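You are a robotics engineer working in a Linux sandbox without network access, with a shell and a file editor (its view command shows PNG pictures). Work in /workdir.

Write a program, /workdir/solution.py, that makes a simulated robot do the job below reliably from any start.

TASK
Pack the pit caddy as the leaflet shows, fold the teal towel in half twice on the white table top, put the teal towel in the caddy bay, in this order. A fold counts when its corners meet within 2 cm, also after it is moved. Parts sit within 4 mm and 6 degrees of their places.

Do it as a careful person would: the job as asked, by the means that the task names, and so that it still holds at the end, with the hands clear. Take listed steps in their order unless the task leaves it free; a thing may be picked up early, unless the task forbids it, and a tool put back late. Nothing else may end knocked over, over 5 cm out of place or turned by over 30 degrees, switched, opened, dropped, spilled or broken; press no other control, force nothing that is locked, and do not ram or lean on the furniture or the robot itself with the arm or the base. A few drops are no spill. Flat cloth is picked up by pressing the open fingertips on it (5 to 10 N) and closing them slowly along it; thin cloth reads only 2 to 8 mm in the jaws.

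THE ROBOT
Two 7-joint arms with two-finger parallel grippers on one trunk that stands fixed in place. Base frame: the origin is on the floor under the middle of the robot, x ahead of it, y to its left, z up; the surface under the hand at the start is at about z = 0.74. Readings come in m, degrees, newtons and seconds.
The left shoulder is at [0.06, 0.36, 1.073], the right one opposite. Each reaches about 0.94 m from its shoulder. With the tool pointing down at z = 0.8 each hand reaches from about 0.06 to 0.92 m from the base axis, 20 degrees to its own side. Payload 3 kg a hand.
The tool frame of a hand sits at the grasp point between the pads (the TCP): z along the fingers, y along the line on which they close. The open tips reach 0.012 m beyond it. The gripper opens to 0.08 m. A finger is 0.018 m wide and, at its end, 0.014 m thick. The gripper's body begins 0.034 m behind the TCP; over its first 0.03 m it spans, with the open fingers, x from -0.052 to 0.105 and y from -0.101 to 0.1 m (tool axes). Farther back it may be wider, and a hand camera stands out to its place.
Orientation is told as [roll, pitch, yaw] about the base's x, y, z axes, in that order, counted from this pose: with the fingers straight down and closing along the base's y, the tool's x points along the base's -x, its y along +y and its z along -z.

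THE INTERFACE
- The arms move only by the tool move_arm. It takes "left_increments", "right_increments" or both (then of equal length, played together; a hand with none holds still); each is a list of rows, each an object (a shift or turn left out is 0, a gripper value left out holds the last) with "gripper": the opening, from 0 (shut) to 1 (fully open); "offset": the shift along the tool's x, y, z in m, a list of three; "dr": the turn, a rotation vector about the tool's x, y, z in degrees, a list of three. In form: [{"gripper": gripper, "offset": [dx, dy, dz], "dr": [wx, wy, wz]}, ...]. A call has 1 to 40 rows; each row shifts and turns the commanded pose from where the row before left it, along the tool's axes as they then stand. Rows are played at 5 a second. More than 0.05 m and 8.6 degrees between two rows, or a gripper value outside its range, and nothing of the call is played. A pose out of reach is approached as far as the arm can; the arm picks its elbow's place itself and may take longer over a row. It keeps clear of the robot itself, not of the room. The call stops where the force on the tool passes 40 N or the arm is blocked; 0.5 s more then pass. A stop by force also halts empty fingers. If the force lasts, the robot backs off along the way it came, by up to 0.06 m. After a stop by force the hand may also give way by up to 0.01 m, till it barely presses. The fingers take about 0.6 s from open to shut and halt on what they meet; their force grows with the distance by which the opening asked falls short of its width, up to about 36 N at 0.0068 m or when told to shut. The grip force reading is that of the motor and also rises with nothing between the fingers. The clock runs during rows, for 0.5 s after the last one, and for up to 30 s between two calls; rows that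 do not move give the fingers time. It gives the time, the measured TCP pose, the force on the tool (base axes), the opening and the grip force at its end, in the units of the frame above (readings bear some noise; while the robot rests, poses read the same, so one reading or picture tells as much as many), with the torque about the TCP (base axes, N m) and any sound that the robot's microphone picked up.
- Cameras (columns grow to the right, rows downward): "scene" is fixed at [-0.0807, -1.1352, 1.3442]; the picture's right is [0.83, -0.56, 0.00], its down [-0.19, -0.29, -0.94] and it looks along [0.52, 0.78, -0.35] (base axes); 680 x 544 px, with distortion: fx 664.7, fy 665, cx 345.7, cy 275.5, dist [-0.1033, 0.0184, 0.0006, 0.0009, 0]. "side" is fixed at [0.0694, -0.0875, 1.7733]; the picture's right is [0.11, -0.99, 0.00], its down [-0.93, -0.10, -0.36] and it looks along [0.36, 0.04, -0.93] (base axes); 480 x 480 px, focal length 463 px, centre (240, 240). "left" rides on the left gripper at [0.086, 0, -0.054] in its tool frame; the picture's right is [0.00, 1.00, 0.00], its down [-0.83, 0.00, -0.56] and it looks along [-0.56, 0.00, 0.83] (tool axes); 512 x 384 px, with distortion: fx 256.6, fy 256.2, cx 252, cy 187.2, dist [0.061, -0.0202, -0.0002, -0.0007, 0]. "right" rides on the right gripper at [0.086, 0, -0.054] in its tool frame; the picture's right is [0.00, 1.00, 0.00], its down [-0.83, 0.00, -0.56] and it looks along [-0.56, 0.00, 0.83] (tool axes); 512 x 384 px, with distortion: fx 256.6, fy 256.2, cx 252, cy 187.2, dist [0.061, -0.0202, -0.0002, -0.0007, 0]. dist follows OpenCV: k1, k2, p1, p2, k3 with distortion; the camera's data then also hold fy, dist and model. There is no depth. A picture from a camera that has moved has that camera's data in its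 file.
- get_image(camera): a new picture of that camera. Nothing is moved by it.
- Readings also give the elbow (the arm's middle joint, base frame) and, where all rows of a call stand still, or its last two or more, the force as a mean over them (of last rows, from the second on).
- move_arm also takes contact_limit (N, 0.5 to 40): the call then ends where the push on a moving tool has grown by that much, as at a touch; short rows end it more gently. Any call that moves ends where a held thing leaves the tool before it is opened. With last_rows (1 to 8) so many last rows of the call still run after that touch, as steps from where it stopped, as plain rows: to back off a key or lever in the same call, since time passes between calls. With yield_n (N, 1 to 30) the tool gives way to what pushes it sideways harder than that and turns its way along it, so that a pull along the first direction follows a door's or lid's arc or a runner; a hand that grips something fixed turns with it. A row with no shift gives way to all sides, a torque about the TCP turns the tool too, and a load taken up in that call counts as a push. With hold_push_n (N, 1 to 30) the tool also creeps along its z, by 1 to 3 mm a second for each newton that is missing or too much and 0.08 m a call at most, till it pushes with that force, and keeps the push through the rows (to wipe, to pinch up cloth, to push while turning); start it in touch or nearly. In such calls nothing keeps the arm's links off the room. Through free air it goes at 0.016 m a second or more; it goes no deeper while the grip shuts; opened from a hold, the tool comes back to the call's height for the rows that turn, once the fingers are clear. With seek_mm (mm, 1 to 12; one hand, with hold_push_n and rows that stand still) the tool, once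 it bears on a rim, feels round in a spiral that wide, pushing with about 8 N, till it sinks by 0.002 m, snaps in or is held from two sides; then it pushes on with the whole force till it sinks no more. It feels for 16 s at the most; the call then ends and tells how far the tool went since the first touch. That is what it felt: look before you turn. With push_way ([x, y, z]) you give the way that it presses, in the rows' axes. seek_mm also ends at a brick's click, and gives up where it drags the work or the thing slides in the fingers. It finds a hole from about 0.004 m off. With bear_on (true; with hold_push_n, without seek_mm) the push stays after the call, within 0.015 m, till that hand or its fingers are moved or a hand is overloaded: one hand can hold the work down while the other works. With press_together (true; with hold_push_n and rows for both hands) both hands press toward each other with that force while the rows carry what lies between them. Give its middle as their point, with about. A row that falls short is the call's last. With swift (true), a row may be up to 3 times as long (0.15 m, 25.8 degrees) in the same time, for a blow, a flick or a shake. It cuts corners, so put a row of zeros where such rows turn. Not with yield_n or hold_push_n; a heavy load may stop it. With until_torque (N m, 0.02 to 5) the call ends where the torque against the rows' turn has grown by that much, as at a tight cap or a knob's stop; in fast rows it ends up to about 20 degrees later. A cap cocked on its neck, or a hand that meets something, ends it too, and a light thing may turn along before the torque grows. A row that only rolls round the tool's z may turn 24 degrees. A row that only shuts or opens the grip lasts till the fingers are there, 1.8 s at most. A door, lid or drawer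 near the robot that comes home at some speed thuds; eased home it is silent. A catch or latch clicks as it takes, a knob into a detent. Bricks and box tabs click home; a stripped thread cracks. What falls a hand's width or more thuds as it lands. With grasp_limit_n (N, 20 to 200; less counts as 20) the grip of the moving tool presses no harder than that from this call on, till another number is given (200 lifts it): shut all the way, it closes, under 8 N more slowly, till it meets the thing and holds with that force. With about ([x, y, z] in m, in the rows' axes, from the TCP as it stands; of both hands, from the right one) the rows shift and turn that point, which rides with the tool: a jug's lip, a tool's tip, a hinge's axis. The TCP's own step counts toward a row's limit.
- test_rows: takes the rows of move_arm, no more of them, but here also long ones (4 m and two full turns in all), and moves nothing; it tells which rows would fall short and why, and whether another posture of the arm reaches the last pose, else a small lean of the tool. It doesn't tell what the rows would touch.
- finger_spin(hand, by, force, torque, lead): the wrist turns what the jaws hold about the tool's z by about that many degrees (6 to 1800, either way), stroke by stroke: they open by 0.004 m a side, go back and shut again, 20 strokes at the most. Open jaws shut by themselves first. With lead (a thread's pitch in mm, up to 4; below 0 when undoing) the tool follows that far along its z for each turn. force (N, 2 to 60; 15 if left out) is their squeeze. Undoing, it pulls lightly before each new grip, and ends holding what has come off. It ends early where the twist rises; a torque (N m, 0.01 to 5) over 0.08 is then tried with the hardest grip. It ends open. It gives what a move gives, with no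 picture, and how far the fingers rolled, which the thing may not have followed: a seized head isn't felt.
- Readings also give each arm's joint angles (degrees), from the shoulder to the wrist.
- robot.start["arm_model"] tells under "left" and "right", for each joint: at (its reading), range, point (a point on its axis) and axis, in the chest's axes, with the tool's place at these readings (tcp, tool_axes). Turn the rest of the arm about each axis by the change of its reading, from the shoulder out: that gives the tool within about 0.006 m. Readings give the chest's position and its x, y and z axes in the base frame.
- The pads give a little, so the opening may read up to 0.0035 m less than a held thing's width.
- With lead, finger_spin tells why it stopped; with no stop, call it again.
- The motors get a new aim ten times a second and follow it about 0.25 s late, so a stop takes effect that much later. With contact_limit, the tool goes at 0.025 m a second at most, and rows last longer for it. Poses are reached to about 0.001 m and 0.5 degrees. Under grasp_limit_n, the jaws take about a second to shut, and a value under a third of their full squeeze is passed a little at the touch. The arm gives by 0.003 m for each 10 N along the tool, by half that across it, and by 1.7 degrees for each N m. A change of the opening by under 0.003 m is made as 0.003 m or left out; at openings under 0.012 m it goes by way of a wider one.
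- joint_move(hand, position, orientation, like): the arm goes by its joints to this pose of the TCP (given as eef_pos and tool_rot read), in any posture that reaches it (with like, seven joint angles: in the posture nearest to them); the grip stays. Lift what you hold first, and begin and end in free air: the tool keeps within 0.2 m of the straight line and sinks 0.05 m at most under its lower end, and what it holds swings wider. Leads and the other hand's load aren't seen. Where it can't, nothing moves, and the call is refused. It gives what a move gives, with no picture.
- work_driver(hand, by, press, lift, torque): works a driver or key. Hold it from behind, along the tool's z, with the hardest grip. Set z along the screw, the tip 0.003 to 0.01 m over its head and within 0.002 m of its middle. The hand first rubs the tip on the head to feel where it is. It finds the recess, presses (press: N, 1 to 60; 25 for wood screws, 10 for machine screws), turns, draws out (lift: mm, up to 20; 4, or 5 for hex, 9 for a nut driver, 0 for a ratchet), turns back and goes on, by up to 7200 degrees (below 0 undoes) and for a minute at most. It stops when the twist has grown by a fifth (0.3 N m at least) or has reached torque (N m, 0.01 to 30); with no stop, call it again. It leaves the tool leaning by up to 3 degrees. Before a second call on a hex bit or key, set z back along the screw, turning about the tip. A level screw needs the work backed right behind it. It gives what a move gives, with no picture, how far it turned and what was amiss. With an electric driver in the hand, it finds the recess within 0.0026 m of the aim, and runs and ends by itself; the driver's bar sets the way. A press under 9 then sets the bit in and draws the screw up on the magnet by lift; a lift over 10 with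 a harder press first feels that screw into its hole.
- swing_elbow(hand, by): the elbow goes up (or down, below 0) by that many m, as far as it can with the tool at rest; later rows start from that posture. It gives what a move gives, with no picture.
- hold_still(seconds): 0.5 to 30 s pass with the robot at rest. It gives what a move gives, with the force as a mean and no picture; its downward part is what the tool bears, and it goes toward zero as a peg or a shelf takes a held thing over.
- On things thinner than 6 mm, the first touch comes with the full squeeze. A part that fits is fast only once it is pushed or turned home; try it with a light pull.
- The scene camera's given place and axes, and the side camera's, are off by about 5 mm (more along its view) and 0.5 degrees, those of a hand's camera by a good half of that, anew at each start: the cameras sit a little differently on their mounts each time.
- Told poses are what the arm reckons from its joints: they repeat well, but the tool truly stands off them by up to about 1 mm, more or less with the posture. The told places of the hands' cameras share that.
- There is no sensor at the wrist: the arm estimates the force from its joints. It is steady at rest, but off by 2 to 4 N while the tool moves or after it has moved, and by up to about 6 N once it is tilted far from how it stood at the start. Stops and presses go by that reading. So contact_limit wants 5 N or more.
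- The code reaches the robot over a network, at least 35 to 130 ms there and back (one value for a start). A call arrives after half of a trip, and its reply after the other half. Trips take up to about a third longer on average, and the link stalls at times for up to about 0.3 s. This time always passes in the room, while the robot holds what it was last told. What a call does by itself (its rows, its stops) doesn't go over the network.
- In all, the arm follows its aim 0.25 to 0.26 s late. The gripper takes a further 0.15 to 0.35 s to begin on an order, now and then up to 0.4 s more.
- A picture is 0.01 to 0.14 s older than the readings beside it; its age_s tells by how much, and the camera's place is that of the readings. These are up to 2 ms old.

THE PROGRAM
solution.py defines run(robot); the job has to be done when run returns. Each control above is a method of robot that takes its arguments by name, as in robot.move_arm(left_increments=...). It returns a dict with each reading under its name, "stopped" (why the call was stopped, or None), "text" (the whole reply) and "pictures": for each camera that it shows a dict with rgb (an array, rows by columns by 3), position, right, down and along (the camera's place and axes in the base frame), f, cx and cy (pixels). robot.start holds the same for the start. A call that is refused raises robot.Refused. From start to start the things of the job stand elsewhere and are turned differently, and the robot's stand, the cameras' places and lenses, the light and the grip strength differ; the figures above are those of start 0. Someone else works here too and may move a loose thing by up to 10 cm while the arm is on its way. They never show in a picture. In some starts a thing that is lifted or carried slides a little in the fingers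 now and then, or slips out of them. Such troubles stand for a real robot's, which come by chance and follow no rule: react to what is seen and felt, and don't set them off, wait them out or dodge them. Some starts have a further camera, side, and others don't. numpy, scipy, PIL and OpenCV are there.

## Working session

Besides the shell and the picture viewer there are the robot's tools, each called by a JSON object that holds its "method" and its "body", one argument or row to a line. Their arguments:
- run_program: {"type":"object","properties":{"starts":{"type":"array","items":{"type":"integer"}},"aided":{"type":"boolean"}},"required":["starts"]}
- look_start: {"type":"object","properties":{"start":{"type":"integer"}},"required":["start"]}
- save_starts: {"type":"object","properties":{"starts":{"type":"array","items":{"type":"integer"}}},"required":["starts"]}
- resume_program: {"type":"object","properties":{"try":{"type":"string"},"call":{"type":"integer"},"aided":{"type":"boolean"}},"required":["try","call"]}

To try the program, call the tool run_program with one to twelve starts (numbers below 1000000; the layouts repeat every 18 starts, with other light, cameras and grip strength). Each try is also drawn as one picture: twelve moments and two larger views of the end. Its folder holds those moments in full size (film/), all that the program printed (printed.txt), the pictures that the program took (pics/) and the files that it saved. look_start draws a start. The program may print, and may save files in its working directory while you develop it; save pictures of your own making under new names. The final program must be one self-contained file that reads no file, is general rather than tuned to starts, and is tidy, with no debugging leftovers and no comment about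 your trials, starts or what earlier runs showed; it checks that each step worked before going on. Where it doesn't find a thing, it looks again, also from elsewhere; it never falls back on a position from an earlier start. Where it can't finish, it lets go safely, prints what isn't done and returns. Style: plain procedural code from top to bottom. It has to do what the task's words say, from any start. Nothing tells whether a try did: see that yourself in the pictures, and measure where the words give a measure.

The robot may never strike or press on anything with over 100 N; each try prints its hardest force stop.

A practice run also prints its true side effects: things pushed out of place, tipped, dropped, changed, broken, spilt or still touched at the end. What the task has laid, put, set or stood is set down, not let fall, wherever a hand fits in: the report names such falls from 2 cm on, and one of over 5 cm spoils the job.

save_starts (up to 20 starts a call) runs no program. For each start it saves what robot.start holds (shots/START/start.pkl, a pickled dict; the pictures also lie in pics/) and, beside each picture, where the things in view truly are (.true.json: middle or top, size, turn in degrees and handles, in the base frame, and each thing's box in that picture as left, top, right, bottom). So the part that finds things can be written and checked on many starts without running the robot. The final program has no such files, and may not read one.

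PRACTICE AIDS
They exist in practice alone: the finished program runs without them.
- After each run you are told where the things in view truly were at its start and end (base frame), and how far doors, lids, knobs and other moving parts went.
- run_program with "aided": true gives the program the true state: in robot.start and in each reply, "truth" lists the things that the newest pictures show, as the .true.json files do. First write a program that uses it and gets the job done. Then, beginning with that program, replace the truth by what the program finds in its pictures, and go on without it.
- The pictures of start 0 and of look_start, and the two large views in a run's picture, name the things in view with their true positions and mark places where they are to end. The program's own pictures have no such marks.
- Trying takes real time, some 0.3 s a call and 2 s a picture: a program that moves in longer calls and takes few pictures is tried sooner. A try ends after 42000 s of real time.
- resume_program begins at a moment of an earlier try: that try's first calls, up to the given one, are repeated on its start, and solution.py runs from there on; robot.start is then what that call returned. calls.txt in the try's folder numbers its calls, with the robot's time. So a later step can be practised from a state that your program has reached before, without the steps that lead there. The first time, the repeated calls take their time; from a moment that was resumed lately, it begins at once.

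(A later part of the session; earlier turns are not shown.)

```bash
cd /workdir && wc -l src/*.py && cat build.sh && ls w | head -100
```

```text
   79 src/a_base.py
  201 src/b_cam.py
  171 src/c_move.py
  100 src/d_world.py
  274 src/e_find.py
  116 src/f_survey.py
  347 src/g_pack.py
  219 src/h_towel_see.py
  274 src/i_towel.py
  242 src/j_fold.py
   13 src/y_run.py
 2036 total
#!/bin/bash
# ./build.sh [extra files...]  -> solution.py
cd /workdir && cat src/*.py "$@" > solution.py && python3 -c "import solution" && wc -l solution.py
R.npy
a.png
aided1.py
armfit.py
b.png
cam.py
dev.py
ds.pkl
ds.py
ds2.pkl
e1.py
e2.py
e3.py
exp.py
exp_arm.py
lib.py
lk.py
mont.py
padfit.py
picks.py
rounds.py
scene0.png
scene1.png
show.sh
side0.png
side1.png
sol_prev.py
src_bak_048
src_bak_057
t1.py
t2.py
t3.py
t4.py
t5.py
t6.py
t7.py
t8.py
t9.py
tr.py
truth.py
```

```bash
cd /workdir && cat src/a_base.py src/b_cam.py src/c_move.py
```

```text
"""Pack the pit caddy, fold the teal towel twice and lay it in the caddy's bay.

Lengths are in metres and angles in degrees, in the robot's base frame. A pose is
[x, y, z, roll, pitch, yaw]. Heights of things are counted from the table top.
"""
from collections import Counter
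from itertools import permutations, product

import cv2
import numpy as np
from scipy import ndimage
from scipy.spatial import cKDTree
from scipy.spatial.transform import Rotation

HANDS = ("left", "right")
UP = np.array([0.0, 0.0, 1.0])
TOOL_DOWN = np.diag([-1.0, 1.0, -1.0])

state = {}


class Unfinished(Exception):
    """Tells which step of the job could not be done."""


# ---------------------------------------------------------------- geometry

def unit(v):
    v = np.asarray(v, float)
    return v / np.maximum(np.linalg.norm(v, axis=-1, keepdims=True), 1e-9)


def wrap(angle, period=360.0):
    return (angle + period / 2) % period - period / 2


def heading(v):
    v = np.asarray(v, float)
    return np.degrees(np.arctan2(v[..., 1], v[..., 0]))


def direction(angle):
    return np.stack([np.cos(np.radians(angle)), np.sin(np.radians(angle))], -1)


def length(v):
    return np.linalg.norm(v, axis=-1)


def dot(a, b):
    return np.sum(a * b, axis=-1)


def turn(yaw, pitch=0.0, roll=0.0):
    return Rotation.from_euler("xyz", [roll, pitch, yaw], degrees=True).as_matrix()


def tool_axes(pose):
    angles = np.asarray(pose, float)[..., 3:]
    turns = Rotation.from_euler("xyz", angles.reshape(-1, 3), degrees=True).as_matrix()
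    return turns.reshape(angles.shape[:-1] + (3, 3)) @ TOOL_DOWN


def pose_from(position, axes):
    return np.r_[position, Rotation.from_matrix(axes @ TOOL_DOWN).as_euler("xyz", degrees=True)]


def segment(a, b, count):
    return np.linspace(np.asarray(a, float), np.asarray(b, float), count)


def arc(radius, height, first=0.0, last=360.0, count=40):
    angles = np.radians(np.linspace(first, last, count, endpoint=last - first < 360))
    return np.c_[radius * np.cos(angles), radius * np.sin(angles), np.full(count, height)]


def lattice(*ranges):
    """All combinations of the given values, one to a row."""
    return np.stack(np.meshgrid(*ranges, indexing="ij"), -1).reshape(-1, len(ranges))


# ---------------------------------------------------------------- cameras

def make_view(picture, mount=None):
    """A picture with its camera; mount corrects the told place of a hand's camera."""
    axes = unit([picture["right"], picture["down"], picture["along"]])
    view = {"at": np.array(picture["position"], float), "axes": axes, "raw": picture["rgb"],
            "focal": np.array([picture["f"], picture.get("fy", picture["f"])], float),
            "centre": np.array([picture["cx"], picture["cy"]], float),
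            "dist": np.array(picture.get("dist", np.zeros(5)), float), "maps": {}}
    if mount is not None:
        view.update(remounted(view, mount))
    rgb = picture["rgb"].astype(np.float32)
    some = rgb[::4, ::4].reshape(-1, 3)
    pale = some[np.ptp(some, axis=1) < 0.36 * some.max(axis=1)]
    pale = pale[pale.sum(axis=1) >= np.percentile(pale.sum(axis=1), 50)]
    view["rgb"] = rgb / np.maximum(np.median(pale, axis=0), 1.0)
    return view


def remounted(view, mount):
    """The camera shifted and turned along its own axes."""
    twist = Rotation.from_rotvec(mount[3:], degrees=True).as_matrix()
    return {**view, "at": view["at"] + mount[:3] @ view["axes"], "axes": twist.T @ view["axes"]}


def project(view, points):
    local = (np.asarray(points, float) - view["at"]) @ view["axes"].T
    flat = local[..., :2] / np.maximum(local[..., 2:], 1e-3)
    flat = np.clip(flat, -1.5, 1.5)
    x, y = flat[..., 0], flat[..., 1]
    k1, k2, p1, p2, k3 = view["dist"]
    r2 = x * x + y * y
    gain = 1 + r2 * (k1 + r2 * (k2 + r2 * k3))
    bent = np.stack([x * gain + 2 * p1 * x * y + p2 * (r2 + 2 * x * x),
                     y * gain + 2 * p2 * x * y + p1 * (r2 + 2 * y * y)], -1)
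    return bent * view["focal"] + view["centre"]


def sight_lines(view, pixels):
    pixels = np.asarray(pixels, float)
    flat = ((pixels - view["centre"]) / view["focal"]).reshape(-1, 1, 2)
    flat = cv2.undistortPoints(flat, np.eye(3), view["dist"]).reshape(-1, 2)
    return unit(np.c_[flat, np.ones(len(flat))] @ view["axes"]).reshape(pixels.shape[:-1] + (3,))


def on_level(view, pixels, z):
    lines = sight_lines(view, pixels)
    return view["at"] + lines * (z - view["at"][2]) / np.minimum(lines[..., 2:], -0.05)


def sample(image, pixels):
    """Picture values between pixels; NaN outside the picture."""
    return ndimage.map_coordinates(image, [pixels[..., 1], pixels[..., 0]], order=1, cval=np.nan)


def ramp(value, low, high):
    return np.clip((value - low) / (high - low), 0.0, 1.0)


HUES = {"red": (0, 20), "yellow": (45, 17), "green": (130, 27), "teal": (176, 23),
        "blue": (220, 20), "purple": (272, 28)}


def layer(view, name):
    """How much each pixel looks like a colour, 'dark' or 'pale'; NaN where the fingers are."""
    maps, rgb = view["maps"], view["rgb"]
    if name in maps:
        return maps[name]
    if "hsv" not in maps:
        maps["hsv"] = cv2.cvtColor(cv2.GaussianBlur(rgb, (0, 0), 0.7), cv2.COLOR_RGB2HSV)
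    hue, saturation, value = np.moveaxis(maps["hsv"], -1, 0)
    if name == "bright":
        result = rgb.mean(axis=2)
    elif name == "pale":
        result = rgb.min(axis=2)
    elif name == "strong":
        result = rgb.max(axis=2)
    elif name == "ruddy":
        result = rgb[..., 0] - rgb[..., 1]
    elif name == "white":
        result = ramp(value, 0.3, 0.45) * ramp(saturation, 0.38, 0.24)
    elif name == "dark":
        result = ramp(value, 0.42, 0.25) * ramp(saturation * value, 0.14, 0.08)
    else:
        middle, spread = HUES[name]
        result = (ramp(np.abs(wrap(hue - middle)), spread * 1.3, spread * 0.8)
                  * ramp(saturation, 0.15, 0.28) * ramp(saturation * value, 0.03, 0.07))
    if "hidden" in view:
        result = np.where(view["hidden"], np.nan, result)
    maps[name] = result.astype(np.float32)
    return maps[name]


def fit_outline(views, outline, guess, leeway, reaches=(6, 4, 3, 2, 2)):
    """Fits a shape's parameters to the edges in the pictures.

    outline(parameters, view) lists the shape's edges as (pixels, a pixel on the side where
    the layer is higher, layer name, least step). Leeway is how far each parameter is expected
    to be off. Returns the parameters and the share of the visible outline that was met.
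    """
    guess, leeway = np.array(guess, float), np.array(leeway, float)
    free = np.flatnonzero(leeway > 0)
    values, share = guess.copy(), 0.0

    def traced(parameters):
        return np.vstack([edge[0] for view in views for edge in outline(parameters, view)])

    for reach in reaches:
        steps = np.arange(-reach - 1, reach + 1.01, 0.25)
        normals, offsets, strengths = [], [], []
        for view in views:
            for pixels, high_side, name, least in outline(values, view):
                normal = unit(np.gradient(pixels, axis=0))[:, ::-1] * [1, -1]
                normal *= np.sign(np.sum((high_side - pixels) * normal, axis=1, keepdims=True))
                profile = sample(layer(view, name), pixels[:, None] + steps[:, None] * normal[:, None])
                rise = profile[:, 8:] - profile[:, :-8]
                seen = np.isfinite(rise).all(axis=1)
                rise = np.nan_to_num(rise)
                peak = rise.max(axis=1, keepdims=True)
                near = np.abs(steps[4:-4] - steps[4:-4][rise.argmax(axis=1)][:, None]) <= 1.5
                weight = np.maximum(rise - 0.6 * peak, 0) * near + 1e-9
                normals.append(normal)
                offsets.append(weight @ steps[4:-4] / weight.sum(axis=1))
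                strengths.append(np.where(seen & np.isfinite(least), peak[:, 0] / least, np.nan))
        normals, offsets, strengths = map(np.concatenate, (normals, offsets, strengths))
        found = np.nan_to_num(strengths) >= 1
        if found.sum() < 8:
            return values, 0.0
        here = traced(values)
        slopes = np.stack([np.sum((traced(values + 0.01 * leeway * (np.arange(len(guess)) == k))
                                   - here) * normals, axis=1) / 0.01 for k in free], axis=1)
        drift = (values - guess)[free] / leeway[free]
        change = np.zeros(len(free))
        for tolerance in np.geomspace(reach, 0.6, 6):
            weight = found / (1 + ((offsets - slopes @ change) / tolerance) ** 2) ** 2
            change = np.linalg.solve(slopes.T * weight @ slopes + np.eye(len(free)),
                                     slopes.T * weight @ offsets - drift)
        values[free] += change * leeway[free]
        met = found & (np.abs(offsets - slopes @ change) < 1.2)
        share = met.sum() / max(np.isfinite(strengths).sum(), min(0.25 * len(met), 24))
    return values, share


# Edges of a finger's dark pad with the gripper open: from, to, and the way to the lighter side.
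PAD_EDGES = (([0.0087, 0.043, 0.00926], [0.0087, 0.048, 0.00926], [0, 0, 1]),
             ([-0.00795, 0.043, -0.0062], [-0.00795, 0.047, -0.0062], [-1, 0, 0]),
             ([0.0087, 0.0493, 0.008], [0.0087, 0.0493, -0.0045], [0, 1, 0]),
             ([0.005, 0.0479, -0.0062], [-0.007, 0.0479, -0.0062], [0, 1, 0]),
             ([-0.0077, 0.0395, -0.0045], [-0.0077, 0.0395, -0.001], [0, -1, 0]))


def find_mount(view, pose):
    """Where a hand's camera really sits, from where it sees the open fingers' pads."""
    axes = tool_axes(pose)
    edges = [(pose[:3] + segment(a, b, 10) * [1, side, 1] @ axes.T, axes @ np.multiply(way, [1, side, 1]) / 1000)
             for side in (-1, 1) for a, b, way in PAD_EDGES]
    points = np.vstack([line for line, _ in edges])
    ways = np.vstack([np.tile(way, (10, 1)) for _, way in edges])
    across = np.arange(-0.008, 0.0081, 0.001)
    shifts = lattice(across, across, np.arange(-0.012, 0.0121, 0.0015))
    moved = points - (shifts @ view["axes"])[:, None]
    level = np.log(layer(view, "bright") + 0.05)
    steps = sample(level, project(view, moved + ways)) - sample(level, project(view, moved - ways))
    best = shifts[np.nanmean(np.clip(steps, -0.7, 0.7), axis=1).argmax()]

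    def outline(mount, _):
        camera = remounted(view, mount)
        return [(project(camera, line), project(camera, line + way), "bright", 0.08) for line, way in edges]

    return fit_outline([view], outline, np.r_[best, 0, 0, 0], [0.003, 0.003, 0.004, 0, 0, 0.4])


def finger_mask(view, pose, width):
    """The pixels that a hand's own fingers cover."""
    mask = np.zeros(view["raw"].shape[:2], np.uint8)
    for side in (-1, 1):
        for block in (lattice([-0.01, 0.01], [-0.001, 0.016], [-0.008, 0.012]),
                      np.vstack([lattice([-0.011, 0.011], [0.005, 0.018], [-0.006]),
                                 lattice([-0.012, 0.012], [0.0, 0.028], [-0.03])]),
                      lattice([-0.012, 0.012], [-0.001, 0.028], [-0.05, -0.026])):
            corners = pose[:3] + (block + [0, width / 2, 0]) * [1, side, 1] @ tool_axes(pose).T
            cv2.fillConvexPoly(mask, cv2.convexHull(np.int32(project(view, corners))), 1)
    return mask > 0


def covered(view, clouds):
    """The view with the things that these clouds outline blanked out."""
    mask = np.uint8(view["hidden"])
    for cloud in clouds:
        cv2.fillConvexPoly(mask, cv2.convexHull(np.int32(project(view, cloud))), 1)
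    return {**view, "hidden": mask > 0, "maps": {}}


def look(robot, hand):
    """A new view from a hand's camera."""
    view = make_view(robot.get_image(camera=hand)["pictures"][hand], state["mount"].get(hand))
    view["pose"] = state["pose"][hand].copy()
    view["hidden"] = finger_mask(view, view["pose"], state["width"][hand])
    return view


# ---------------------------------------------------------------- moving

def note(reply, exact=()):
    """Keeps the readings, and from them the estimate of each hand's commanded pose."""
    state["reply"] = reply
    for hand in HANDS:
        pose = np.array(list(reply[hand + "_eef_pos"]) + list(reply[hand + "_tool_rot"]), float)
        aim = state["aim"].get(hand, pose)
        pose[3:] = aim[3:] + wrap(pose[3:] - aim[3:])
        error = pose - aim
        near = np.linalg.norm(error[:3]) < 0.002 and np.abs(error[3:]).max() < 0.8
        state["aim"][hand] = aim + error * (0.25 if near and hand not in exact else 1.0)
        state["pose"][hand] = pose
        state["width"][hand] = reply[hand + "_gripper_width"]


def rows_through(poses):
    """The rows that lead from the first pose through the others."""
    rows = []
    for a, b in zip(poses, poses[1:]):
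        axes = tool_axes(a)
        twist = Rotation.from_matrix(axes.T @ tool_axes(b)).as_rotvec(degrees=True)
        rows.append({"offset": (axes.T @ (b[:3] - a[:3])).tolist(), "dr": twist.tolist()})
    return rows


def fine_paths(ways, step, swing):
    """Each hand's waypoints cut into equally many steps, from its commanded pose on."""
    paths = {hand: [state["aim"][hand]] for hand in ways}
    for goals in zip(*ways.values()):
        gaps = [np.asarray(goal, float) - paths[hand][-1] for hand, goal in zip(ways, goals)]
        count = max(max(np.linalg.norm(gap[:3]) / step, np.hypot(abs(gap[3]) + abs(gap[5]), gap[4]) / swing)
                    for gap in gaps)
        for hand, goal in zip(ways, goals):
            paths[hand] += list(segment(paths[hand][-1], goal, max(int(np.ceil(count)), 1) + 1)[1:])
    return paths


def move(robot, ways, step=0.04, opening=None, **options):
    """Moves hands through their waypoints together; returns why it stopped, or None."""
    paths = fine_paths(ways, step, 7.5)
    for first in range(0, len(next(iter(paths.values()))) - 1, 40):
        rows = {}
        for hand, path in paths.items():
            rows[hand + "_increments"] = rows_through(path[first:first + 41])
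            if opening is not None:
                rows[hand + "_increments"][0]["gripper"] = float(np.clip(opening / 0.08, 0, 1))
            state["aim"][hand] = path[first:first + 41][-1]
        reply = robot.move_arm(**rows, **options)
        note(reply, exact=ways if reply["stopped"] or "hold_push_n" in options else ())
        for hand in ways:
            if SIDE[hand] * reply[hand + "_elbow"][1] > 0.46 and reply[hand + "_elbow"][2] < 1.33:
                note(robot.swing_elbow(hand=hand, by=0.1))
        if reply["stopped"] or "out of reach" in reply["text"]:
            return reply["stopped"] or "out of reach"
    return None


def go(robot, hand, *poses, **options):
    return move(robot, {hand: poses}, **options)


def trust_readings(hand):
    """Counts the next move from the measured pose, which takes out the arm's steady error."""
    state["aim"][hand] = state["pose"][hand].copy()


def set_jaws(robot, hand, opening, **options):
    note(robot.move_arm(**{hand + "_increments": [{"gripper": float(np.clip(opening / 0.08, 0, 1))}]}, **options))
    return state["width"][hand]


def in_reach(robot, ways):
    """Whether the arms can follow these waypoints from where they are."""
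    paths = fine_paths(ways, 1.0, 45.0)
    try:
        reply = robot.test_rows(**{hand + "_increments": rows_through(path) for hand, path in paths.items()})
    except robot.Refused:
        return False
    return "fall short" not in reply["text"]


def at_height(pose, height):
    return np.r_[pose[:2], state["table"] + height, pose[3:]]


def raised(pose, by):
    return np.asarray(pose, float) + [0, 0, by, 0, 0, 0]


SHOULDERS = {"left": np.array([0.06, 0.36, 1.073]), "right": np.array([0.06, -0.36, 1.073])}
SIDE = {"left": 1.0, "right": -1.0}


def wrist_yaw(hand, place, yaw):
    """The yaw as the wrist can reach it at this place, and how many degrees it has to spare."""
    middle = heading(np.asarray(place)[..., :2] - SHOULDERS[hand][:2]) - 45.0 * SIDE[hand]
    off = wrap(yaw - middle)
    return middle + off, 164.0 - np.abs(off)


def strain(hand, poses):
    """How awkward poses are for the arm, from 0 (easy) to 1 and more (not to be used)."""
    fingers = tool_axes(poses)[..., 2]
    wrist = poses[..., :3] - 0.207 * fingers - SHOULDERS[hand]
    stretch = length(wrist)
    bend = 10 + 100 * stretch - np.degrees(np.arcsin(dot(fingers[..., :2], unit(wrist[..., :2]))))
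    return np.max([0 * stretch, (stretch - 0.68) / 0.11, (0.42 - stretch) / 0.12, (40 - bend) / 20,
                   (60 - wrist_yaw(hand, poses, poses[..., 5])[1]) / 45], axis=0)


ARM_RADII = np.array([0.08, 0.08, 0.08, 0.08, 0.075, 0.06, 0.05, 0.035, 0.035, 0.025])


def arm_points(hand, poses):
    """Points along an arm whose elbow is up, from the elbow to the hand's camera."""
    across, along, fingers = np.moveaxis(tool_axes(poses), -1, 0)
    flange = poses[..., :3] - 0.207 * fingers - SHOULDERS[hand]
    wrist = flange - 0.088 * unit(flange - dot(flange, fingers)[..., None] * fingers)
    reach, line = length(wrist)[..., None], unit(wrist)
    out = (0.327 ** 2 - 0.393 ** 2 + reach ** 2) / (2 * reach)
    elbow = out * line + np.sqrt(np.maximum(0.327 ** 2 - out ** 2, 0)) * unit(UP - line[..., 2:] * line)
    palm = flange + 0.13 * fingers
    points = [*np.linspace(elbow, wrist, 5), flange, flange + 0.07 * fingers,
              palm + 0.07 * along, palm - 0.07 * along, palm + 0.09 * across]
    return np.stack(points, -2) + SHOULDERS[hand]


def effort(ways, apart=0.09):
    """The worst strain along the hands' ways; it counts too if the arms aren't this far apart."""
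    worst = [strain(hand, poses) for hand, poses in ways.items()]
    if len(ways) == 2:
        left, right = (arm_points(hand, ways[hand]) for hand in HANDS)
        gaps = length(left[..., None, :] - right[..., None, :, :]) - ARM_RADII - ARM_RADII[:, None]
        worst.append((apart - gaps.min(axis=(-2, -1))) / 0.08)
    return np.max(worst, axis=(0, -1))


def hand_blocks(opening):
    """The hand as boxes in its tool frame: low corners and high corners."""
    half = opening / 2
    blocks = [([-0.020, -0.102, -0.055], [0.020, 0.102, -0.034]),
              ([-0.030, -0.103, -0.125], [0.030, 0.103, -0.055]),
              ([-0.052, -0.030, -0.090], [-0.030, 0.030, -0.050]),
              ([0.072, -0.016, -0.082], [0.108, 0.016, -0.043]),
              ([0.030, -0.007, -0.105], [0.060, 0.007, -0.079]),
              ([0.060, -0.007, -0.090], [0.080, 0.007, -0.069]),
              ([-0.060, -0.090, -0.170], [0.060, 0.090, -0.125]),
              ([-0.075, -0.075, -0.290], [0.075, 0.075, -0.170])]
    for thick, top, bottom in ((0.015, -0.008, 0.012), (0.019, -0.014, -0.008), (0.023, -0.02, -0.014),
                               (0.027, -0.034, -0.02)):
        blocks.append(([-0.010, half, top], [0.010, half + thick, bottom]))
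        blocks.append(([-0.010, -half - thick, top], [0.010, -half, bottom]))
    return np.array(blocks, np.float32).transpose(1, 0, 2)


def clearance(pose, opening, cloud):
    """The least distance from the hand at this pose to the cloud's points; 0 at the table or a wall."""
    axes = tool_axes(pose)
    low, high = hand_blocks(opening)
    middles, sizes = pose[:3] + (low + high) / 2 @ axes.T, (high - low) / 2 @ np.abs(axes.T)
    if (middles - sizes)[:, 2].min() < state["table"] + 0.001 or ((middles + sizes)[:, :2] > state["walls"]).any():
        return 0.0
    local = ((cloud - pose[:3]) @ axes).astype(np.float32)
    local = local[(np.abs(local[:, :2]).max(axis=1) < 0.14) & (local[:, 2] < 0.045)]
    if not len(local):
        return 0.03
    outside = np.maximum(np.maximum(low - local[:, None], local[:, None] - high), 0)
    return min(0.03, float(np.sqrt((outside ** 2).sum(axis=2).min())))
```

```bash
cd /workdir && cat src/d_world.py src/f_survey.py src/y_run.py
```

```text
# ---------------------------------------------------------------- the things and their shapes

BOTTLE_COLOURS = ("purple", "green", "yellow", "red")
CADDY_HALF = np.array([0.1478, 0.1277])
CADDY_CORNER, RIM_HEIGHT, FOOT_HEIGHT, FOOT_INSET = 0.012, 0.0355, 0.0015, 0.002
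CADDY_WALL, CADDY_FLOOR, CADDY_DIVIDER = 0.037, 0.004, 0.042
POST, POST_TOP = np.array([0.094, 0.088]), 0.118
SOCKETS, SOCKET_TOP = (np.array([0.094, -0.016]), np.array([0.094, -0.058])), 0.036
RINGS = {"yellow": np.array([0.120, 0.028]), "red": np.array([0.068, 0.028]),
         "purple": np.array([0.120, -0.102]), "green": np.array([0.068, -0.102])}
RING_TOP, RING_RADII = 0.028, (0.0144, 0.0180)
BAY, BAY_HALF = np.array([-0.052, 0.0]), np.array([0.092, 0.124])
WHEEL_RADIUS, WHEEL_HEIGHT = 0.029, 0.025
DISH_RADIUS = 0.022
PACK_SIZE, PACK_ROUNDING = np.array([0.025, 0.047, 0.096]), 0.0004
LABEL = np.array([[-0.0202, 0.036], [0.0202, 0.036], [0.0202, 0.0865], [-0.0202, 0.0865]])
BAND, CAP = (0.030, 0.050), (0.058, 0.074)
HEIGHTS = {"wheel": WHEEL_HEIGHT, "pack": 0.096, "bottle": 0.088}
LEAFLET_HALF, LEAFLET_SLOPE = 0.21, np.array([0.150, 0.263])


def placed(frame, points):
    """Points of a thing that stands on the table at frame (x, y, yaw), in the base frame."""
    return np.asarray(points, float) @ turn(frame[2]).T + [frame[0], frame[1], state["table"]]


def in_caddy(spot, height=0.0):
    return placed(state["caddy"], [spot[0], spot[1], height])


def caddy_spots(points):
    """Where these points lie over the caddy's floor."""
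    return (np.asarray(points)[..., :2] - state["caddy"][:2]) @ turn(state["caddy"][2])[:2, :2]


def span(low, high, gap):
    return np.linspace(low, high, int(np.ceil((high - low) / gap)) + 1)


def drum(radius, bottom, top):
    return np.vstack([arc(radius, z, count=max(4, int(radius / 0.0009))) for z in span(bottom, top, 0.007)])


def block(low, high, gap=0.007):
    return lattice(*[span(a, b, gap) for a, b in zip(low, high)])


def part_cloud(part):
    if part["kind"] == "wheel":
        points = np.vstack([drum(WHEEL_RADIUS, 0, WHEEL_HEIGHT), arc(0.015, WHEEL_HEIGHT, count=10)])
    elif part["kind"] == "pack":
        points = block(PACK_SIZE * [-0.5, -0.5, 0], PACK_SIZE * [0.5, 0.5, 1], 0.0085)
    else:
        points = np.vstack([drum(0.014, 0, 0.054), drum(0.009, 0.058, 0.074), drum(0.003, 0.081, 0.088)])
    return part["foot"] + points @ part["axes"].T


def caddy_cloud():
    u, v = CADDY_HALF
    pieces = [block([x - 0.002, -v, 0.016], [x + 0.002, v, CADDY_WALL]) for x in (0.002 - u, CADDY_DIVIDER, u - 0.002)]
    pieces += [block([-u, y - 0.002, 0.016], [u, y + 0.002, CADDY_WALL]) for y in (0.002 - v, v - 0.002)]
    pieces += [drum(0.018, 0.02, RING_TOP) + np.r_[spot, 0] for spot in RINGS.values()]
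    pieces += [block([-0.027, -0.016, SOCKET_TOP], [0.027, 0.016, SOCKET_TOP]) + np.r_[spot, 0] for spot in SOCKETS]
    pieces.append(drum(0.002, 0.01, POST_TOP) + np.r_[POST, 0])
    return placed(state["caddy"], np.vstack(pieces))


def leaflet_cloud():
    sheet = lattice(span(0, 1, 0.03), span(-LEAFLET_HALF, LEAFLET_HALF, 0.012))
    face = np.c_[sheet[:, 0] * LEAFLET_SLOPE[0], sheet[:, 1], sheet[:, 0] * LEAFLET_SLOPE[1]]
    stand = block([0.02, -LEAFLET_HALF, 0], [0.19, LEAFLET_HALF, 0.26], 0.02)
    stand = stand[stand[:, 2] * LEAFLET_SLOPE[0] < stand[:, 0] * LEAFLET_SLOPE[1]]
    return placed(state["leaflet"], np.vstack([face, stand]))


def make_seats():
    """The places in the caddy, in the leaflet's order."""
    seats = [("wheel", "dark", POST, CADDY_FLOOR + level * WHEEL_HEIGHT, POST_TOP) for level in range(4)]
    seats += [("pack", "blue", spot, CADDY_FLOOR, SOCKET_TOP) for spot in SOCKETS]
    seats += [("bottle", colour, RINGS[colour], CADDY_FLOOR, RING_TOP) for colour in BOTTLE_COLOURS]
    return [dict(zip(("kind", "colour", "spot", "rest", "rim"), seat), filled=False) for seat in seats]


def seated(seat, frame=None):
    """The part as it sits in this seat, with the caddy at frame or where it was last seen."""
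    frame = state["caddy"] if frame is None else frame
    return {"kind": seat["kind"], "colour": seat["colour"], "foot": placed(frame, [*seat["spot"], seat["rest"]]),
            "axes": turn(frame[2] + 90)}


def packed_clouds(frame=None):
    return [part_cloud(seated(seat, frame)) for seat in state["seats"] if seat["filled"]]


def obstacles(without=()):
    """Points on everything that stands on the table, except the given parts."""
    loose = [part_cloud(part) for part in state["parts"] if not any(part is other for other in without)]
    return np.vstack([caddy_cloud(), leaflet_cloud(), *state["heaps"].values(), *packed_clouds(), *loose])


# ---------------------------------------------------------------- looking round

OTHER = {"left": "right", "right": "left"}
SAFE_HEIGHT = 0.30
ROOM = np.array([0.46, 0.30])  # The hands stay this near to the caddy ahead and to the left, where walls stand.


def rest_pose(hand):
    """Where a hand waits, out of the other one's way."""
    y = max(0.42, state["caddy"][1] + 0.05) if hand == "left" else -0.52
    return np.array([0.44, y, state["table"] + 0.34, 0, 20, 0])


def hop(robot, goals, **options):
    """Moves hands to their poses, straight up first where they are low."""
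    ways = {}
    for hand, goal in goals.items():
        here = state["aim"][hand]
        ways[hand] = [np.r_[here[:2], max(here[2], min(goal[2], state["table"] + SAFE_HEIGHT)), here[3:]], goal]
    return move(robot, ways, **options)


def park(robot):
    """Takes both hands to where they wait, one at a time if the arms are in each other's way."""
    if hop(robot, {hand: rest_pose(hand) for hand in HANDS}, opening=0.08):
        for hand in HANDS * 2:
            go(robot, hand, state["aim"][hand] + [0, 0.08 * SIDE[hand], 0, 0, 0, 0], rest_pose(hand), step=0.02)


def first_looks(robot):
    """Calibrates the hands' cameras and finds the caddy and the leaflet."""
    views = []
    for left_y, right_y in ((0.33, -0.20), (0.55, -0.05), (0.10, -0.45)):
        hop(robot, {hand: [0.52, y, state["table"] + 0.38, 0, 25, 0] for hand, y in zip(HANDS, (left_y, right_y))},
            opening=0.08)
        for hand in HANDS:
            if hand not in state["mount"]:
                view = make_view(robot.get_image(camera=hand)["pictures"][hand])
                mount, share = find_mount(view, state["pose"][hand])
                if share > 0.6:
                    state["mount"][hand] = mount
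            views.append(look(robot, hand))
        state["caddy"] = find_caddy(views[-2:])
        if state["caddy"] is not None and len(state["mount"]) == 2:
            break
    if state["caddy"] is None:
        raise Unfinished("the caddy was not found")
    x, y = state["caddy"][:2]
    state["walls"] = np.array([x, y]) + ROOM
    views = []
    for aside in (-0.05, 0.08, -0.2):
        hop(robot, {"left": [x + 0.08, y + aside, state["table"] + 0.33, 0, -25, 0], "right": rest_pose("right")})
        views.append(look(robot, "left"))
        state["leaflet"] = find_leaflet(views)
        if state["leaflet"] is not None:
            return
    raise Unfinished("the leaflet was not found")


def follow_caddy(view, search=True):
    """Measures the caddy anew in this view; False if it can't be made out."""
    frame, share = refit_caddy([view], state["caddy"])
    if share < 0.55:
        frame = find_caddy([view]) if search else None
    if frame is not None:
        state["caddy"] = frame
    return frame is not None


def viewpoints():
    """Hands and poses from which to look over the table, the most telling first."""
    x, y = state["caddy"][:2]
    spots = [("left", 0.09, -0.22, 0, 30, 0), ("right", 0.06, -0.56, 15, 20, 0), ("left", 0.19, -0.12, 0, 22, 0),
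             ("left", 0.10, -0.34, 0, 22, -25), ("left", 0.10, 0.08, 0, 25, 0), ("right", 0.16, -0.42, 0, 20, 25)]
    return [(hand, np.array([x + ahead, y + aside, state["table"] + 0.33, *angles]))
            for hand, ahead, aside, *angles in spots]


def look_from(robot, hand, pose):
    hop(robot, {hand: pose, OTHER[hand]: rest_pose(OTHER[hand])}, opening=0.08)
    return look(robot, hand)


def table_cells(gap):
    """Points on the table round the caddy and on the floor of its bay."""
    x, y = state["caddy"][:2]
    cells = block([x - 0.24, y - 0.64, state["table"]], [x + 0.48, y + 0.34, state["table"]], gap)
    spots = caddy_spots(cells)
    in_bay = (np.abs(spots - BAY) < BAY_HALF - 0.01).all(axis=1)
    cells[in_bay, 2] += CADDY_FLOOR
    ahead, aside = ((cells[:, :2] - state["leaflet"][:2]) @ turn(state["leaflet"][2])[:2, :2]).T
    on_leaflet = (ahead > -0.005) & (np.abs(aside) < LEAFLET_HALF)
    return cells[(in_bay | (np.abs(spots) > CADDY_HALF + 0.01).any(axis=1)) & ~on_leaflet]


def survey(robot):
    """Finds the caddy, the parts that are still loose and the heaps of cloth."""
    wanted = Counter((seat["kind"], seat["colour"]) for seat in state["seats"] if not seat["filled"])
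    views, found = [], {}
    for hand, pose in viewpoints():
        view = look_from(robot, hand, pose)
        if not views:
            follow_caddy(view)
        views.append(covered(view, packed_clouds()))
        cells = table_cells(0.004)
        for key, count in wanted.items():
            for some in (views, views[-1:]):
                if len(found.get(key, ())) < count:
                    found[key] = max(found.get(key, []), find_parts(some, *key, count, cells), key=len)
        if all(len(found[key]) == count for key, count in wanted.items()):
            break
    state["parts"] = [part for parts in found.values() for part in parts]
    state["heaps"]["towel"] = heap_cloud(views, "teal", table_cells(0.012), 0.075)
    state["views"] = views


def run(robot):
    state.update(aim={}, pose={}, width={}, mount={}, table=0.74, seats=make_seats(), parts=[], heaps={},
                 folds=0, way=None, rounds=0, dice=np.random.default_rng(0))
    note(robot.start)
    try:
        first_looks(robot)
        pack_caddy(robot)
        pack_towel(robot)
    except Unfinished as trouble:
        print("Not done:", trouble)
    park(robot)
```

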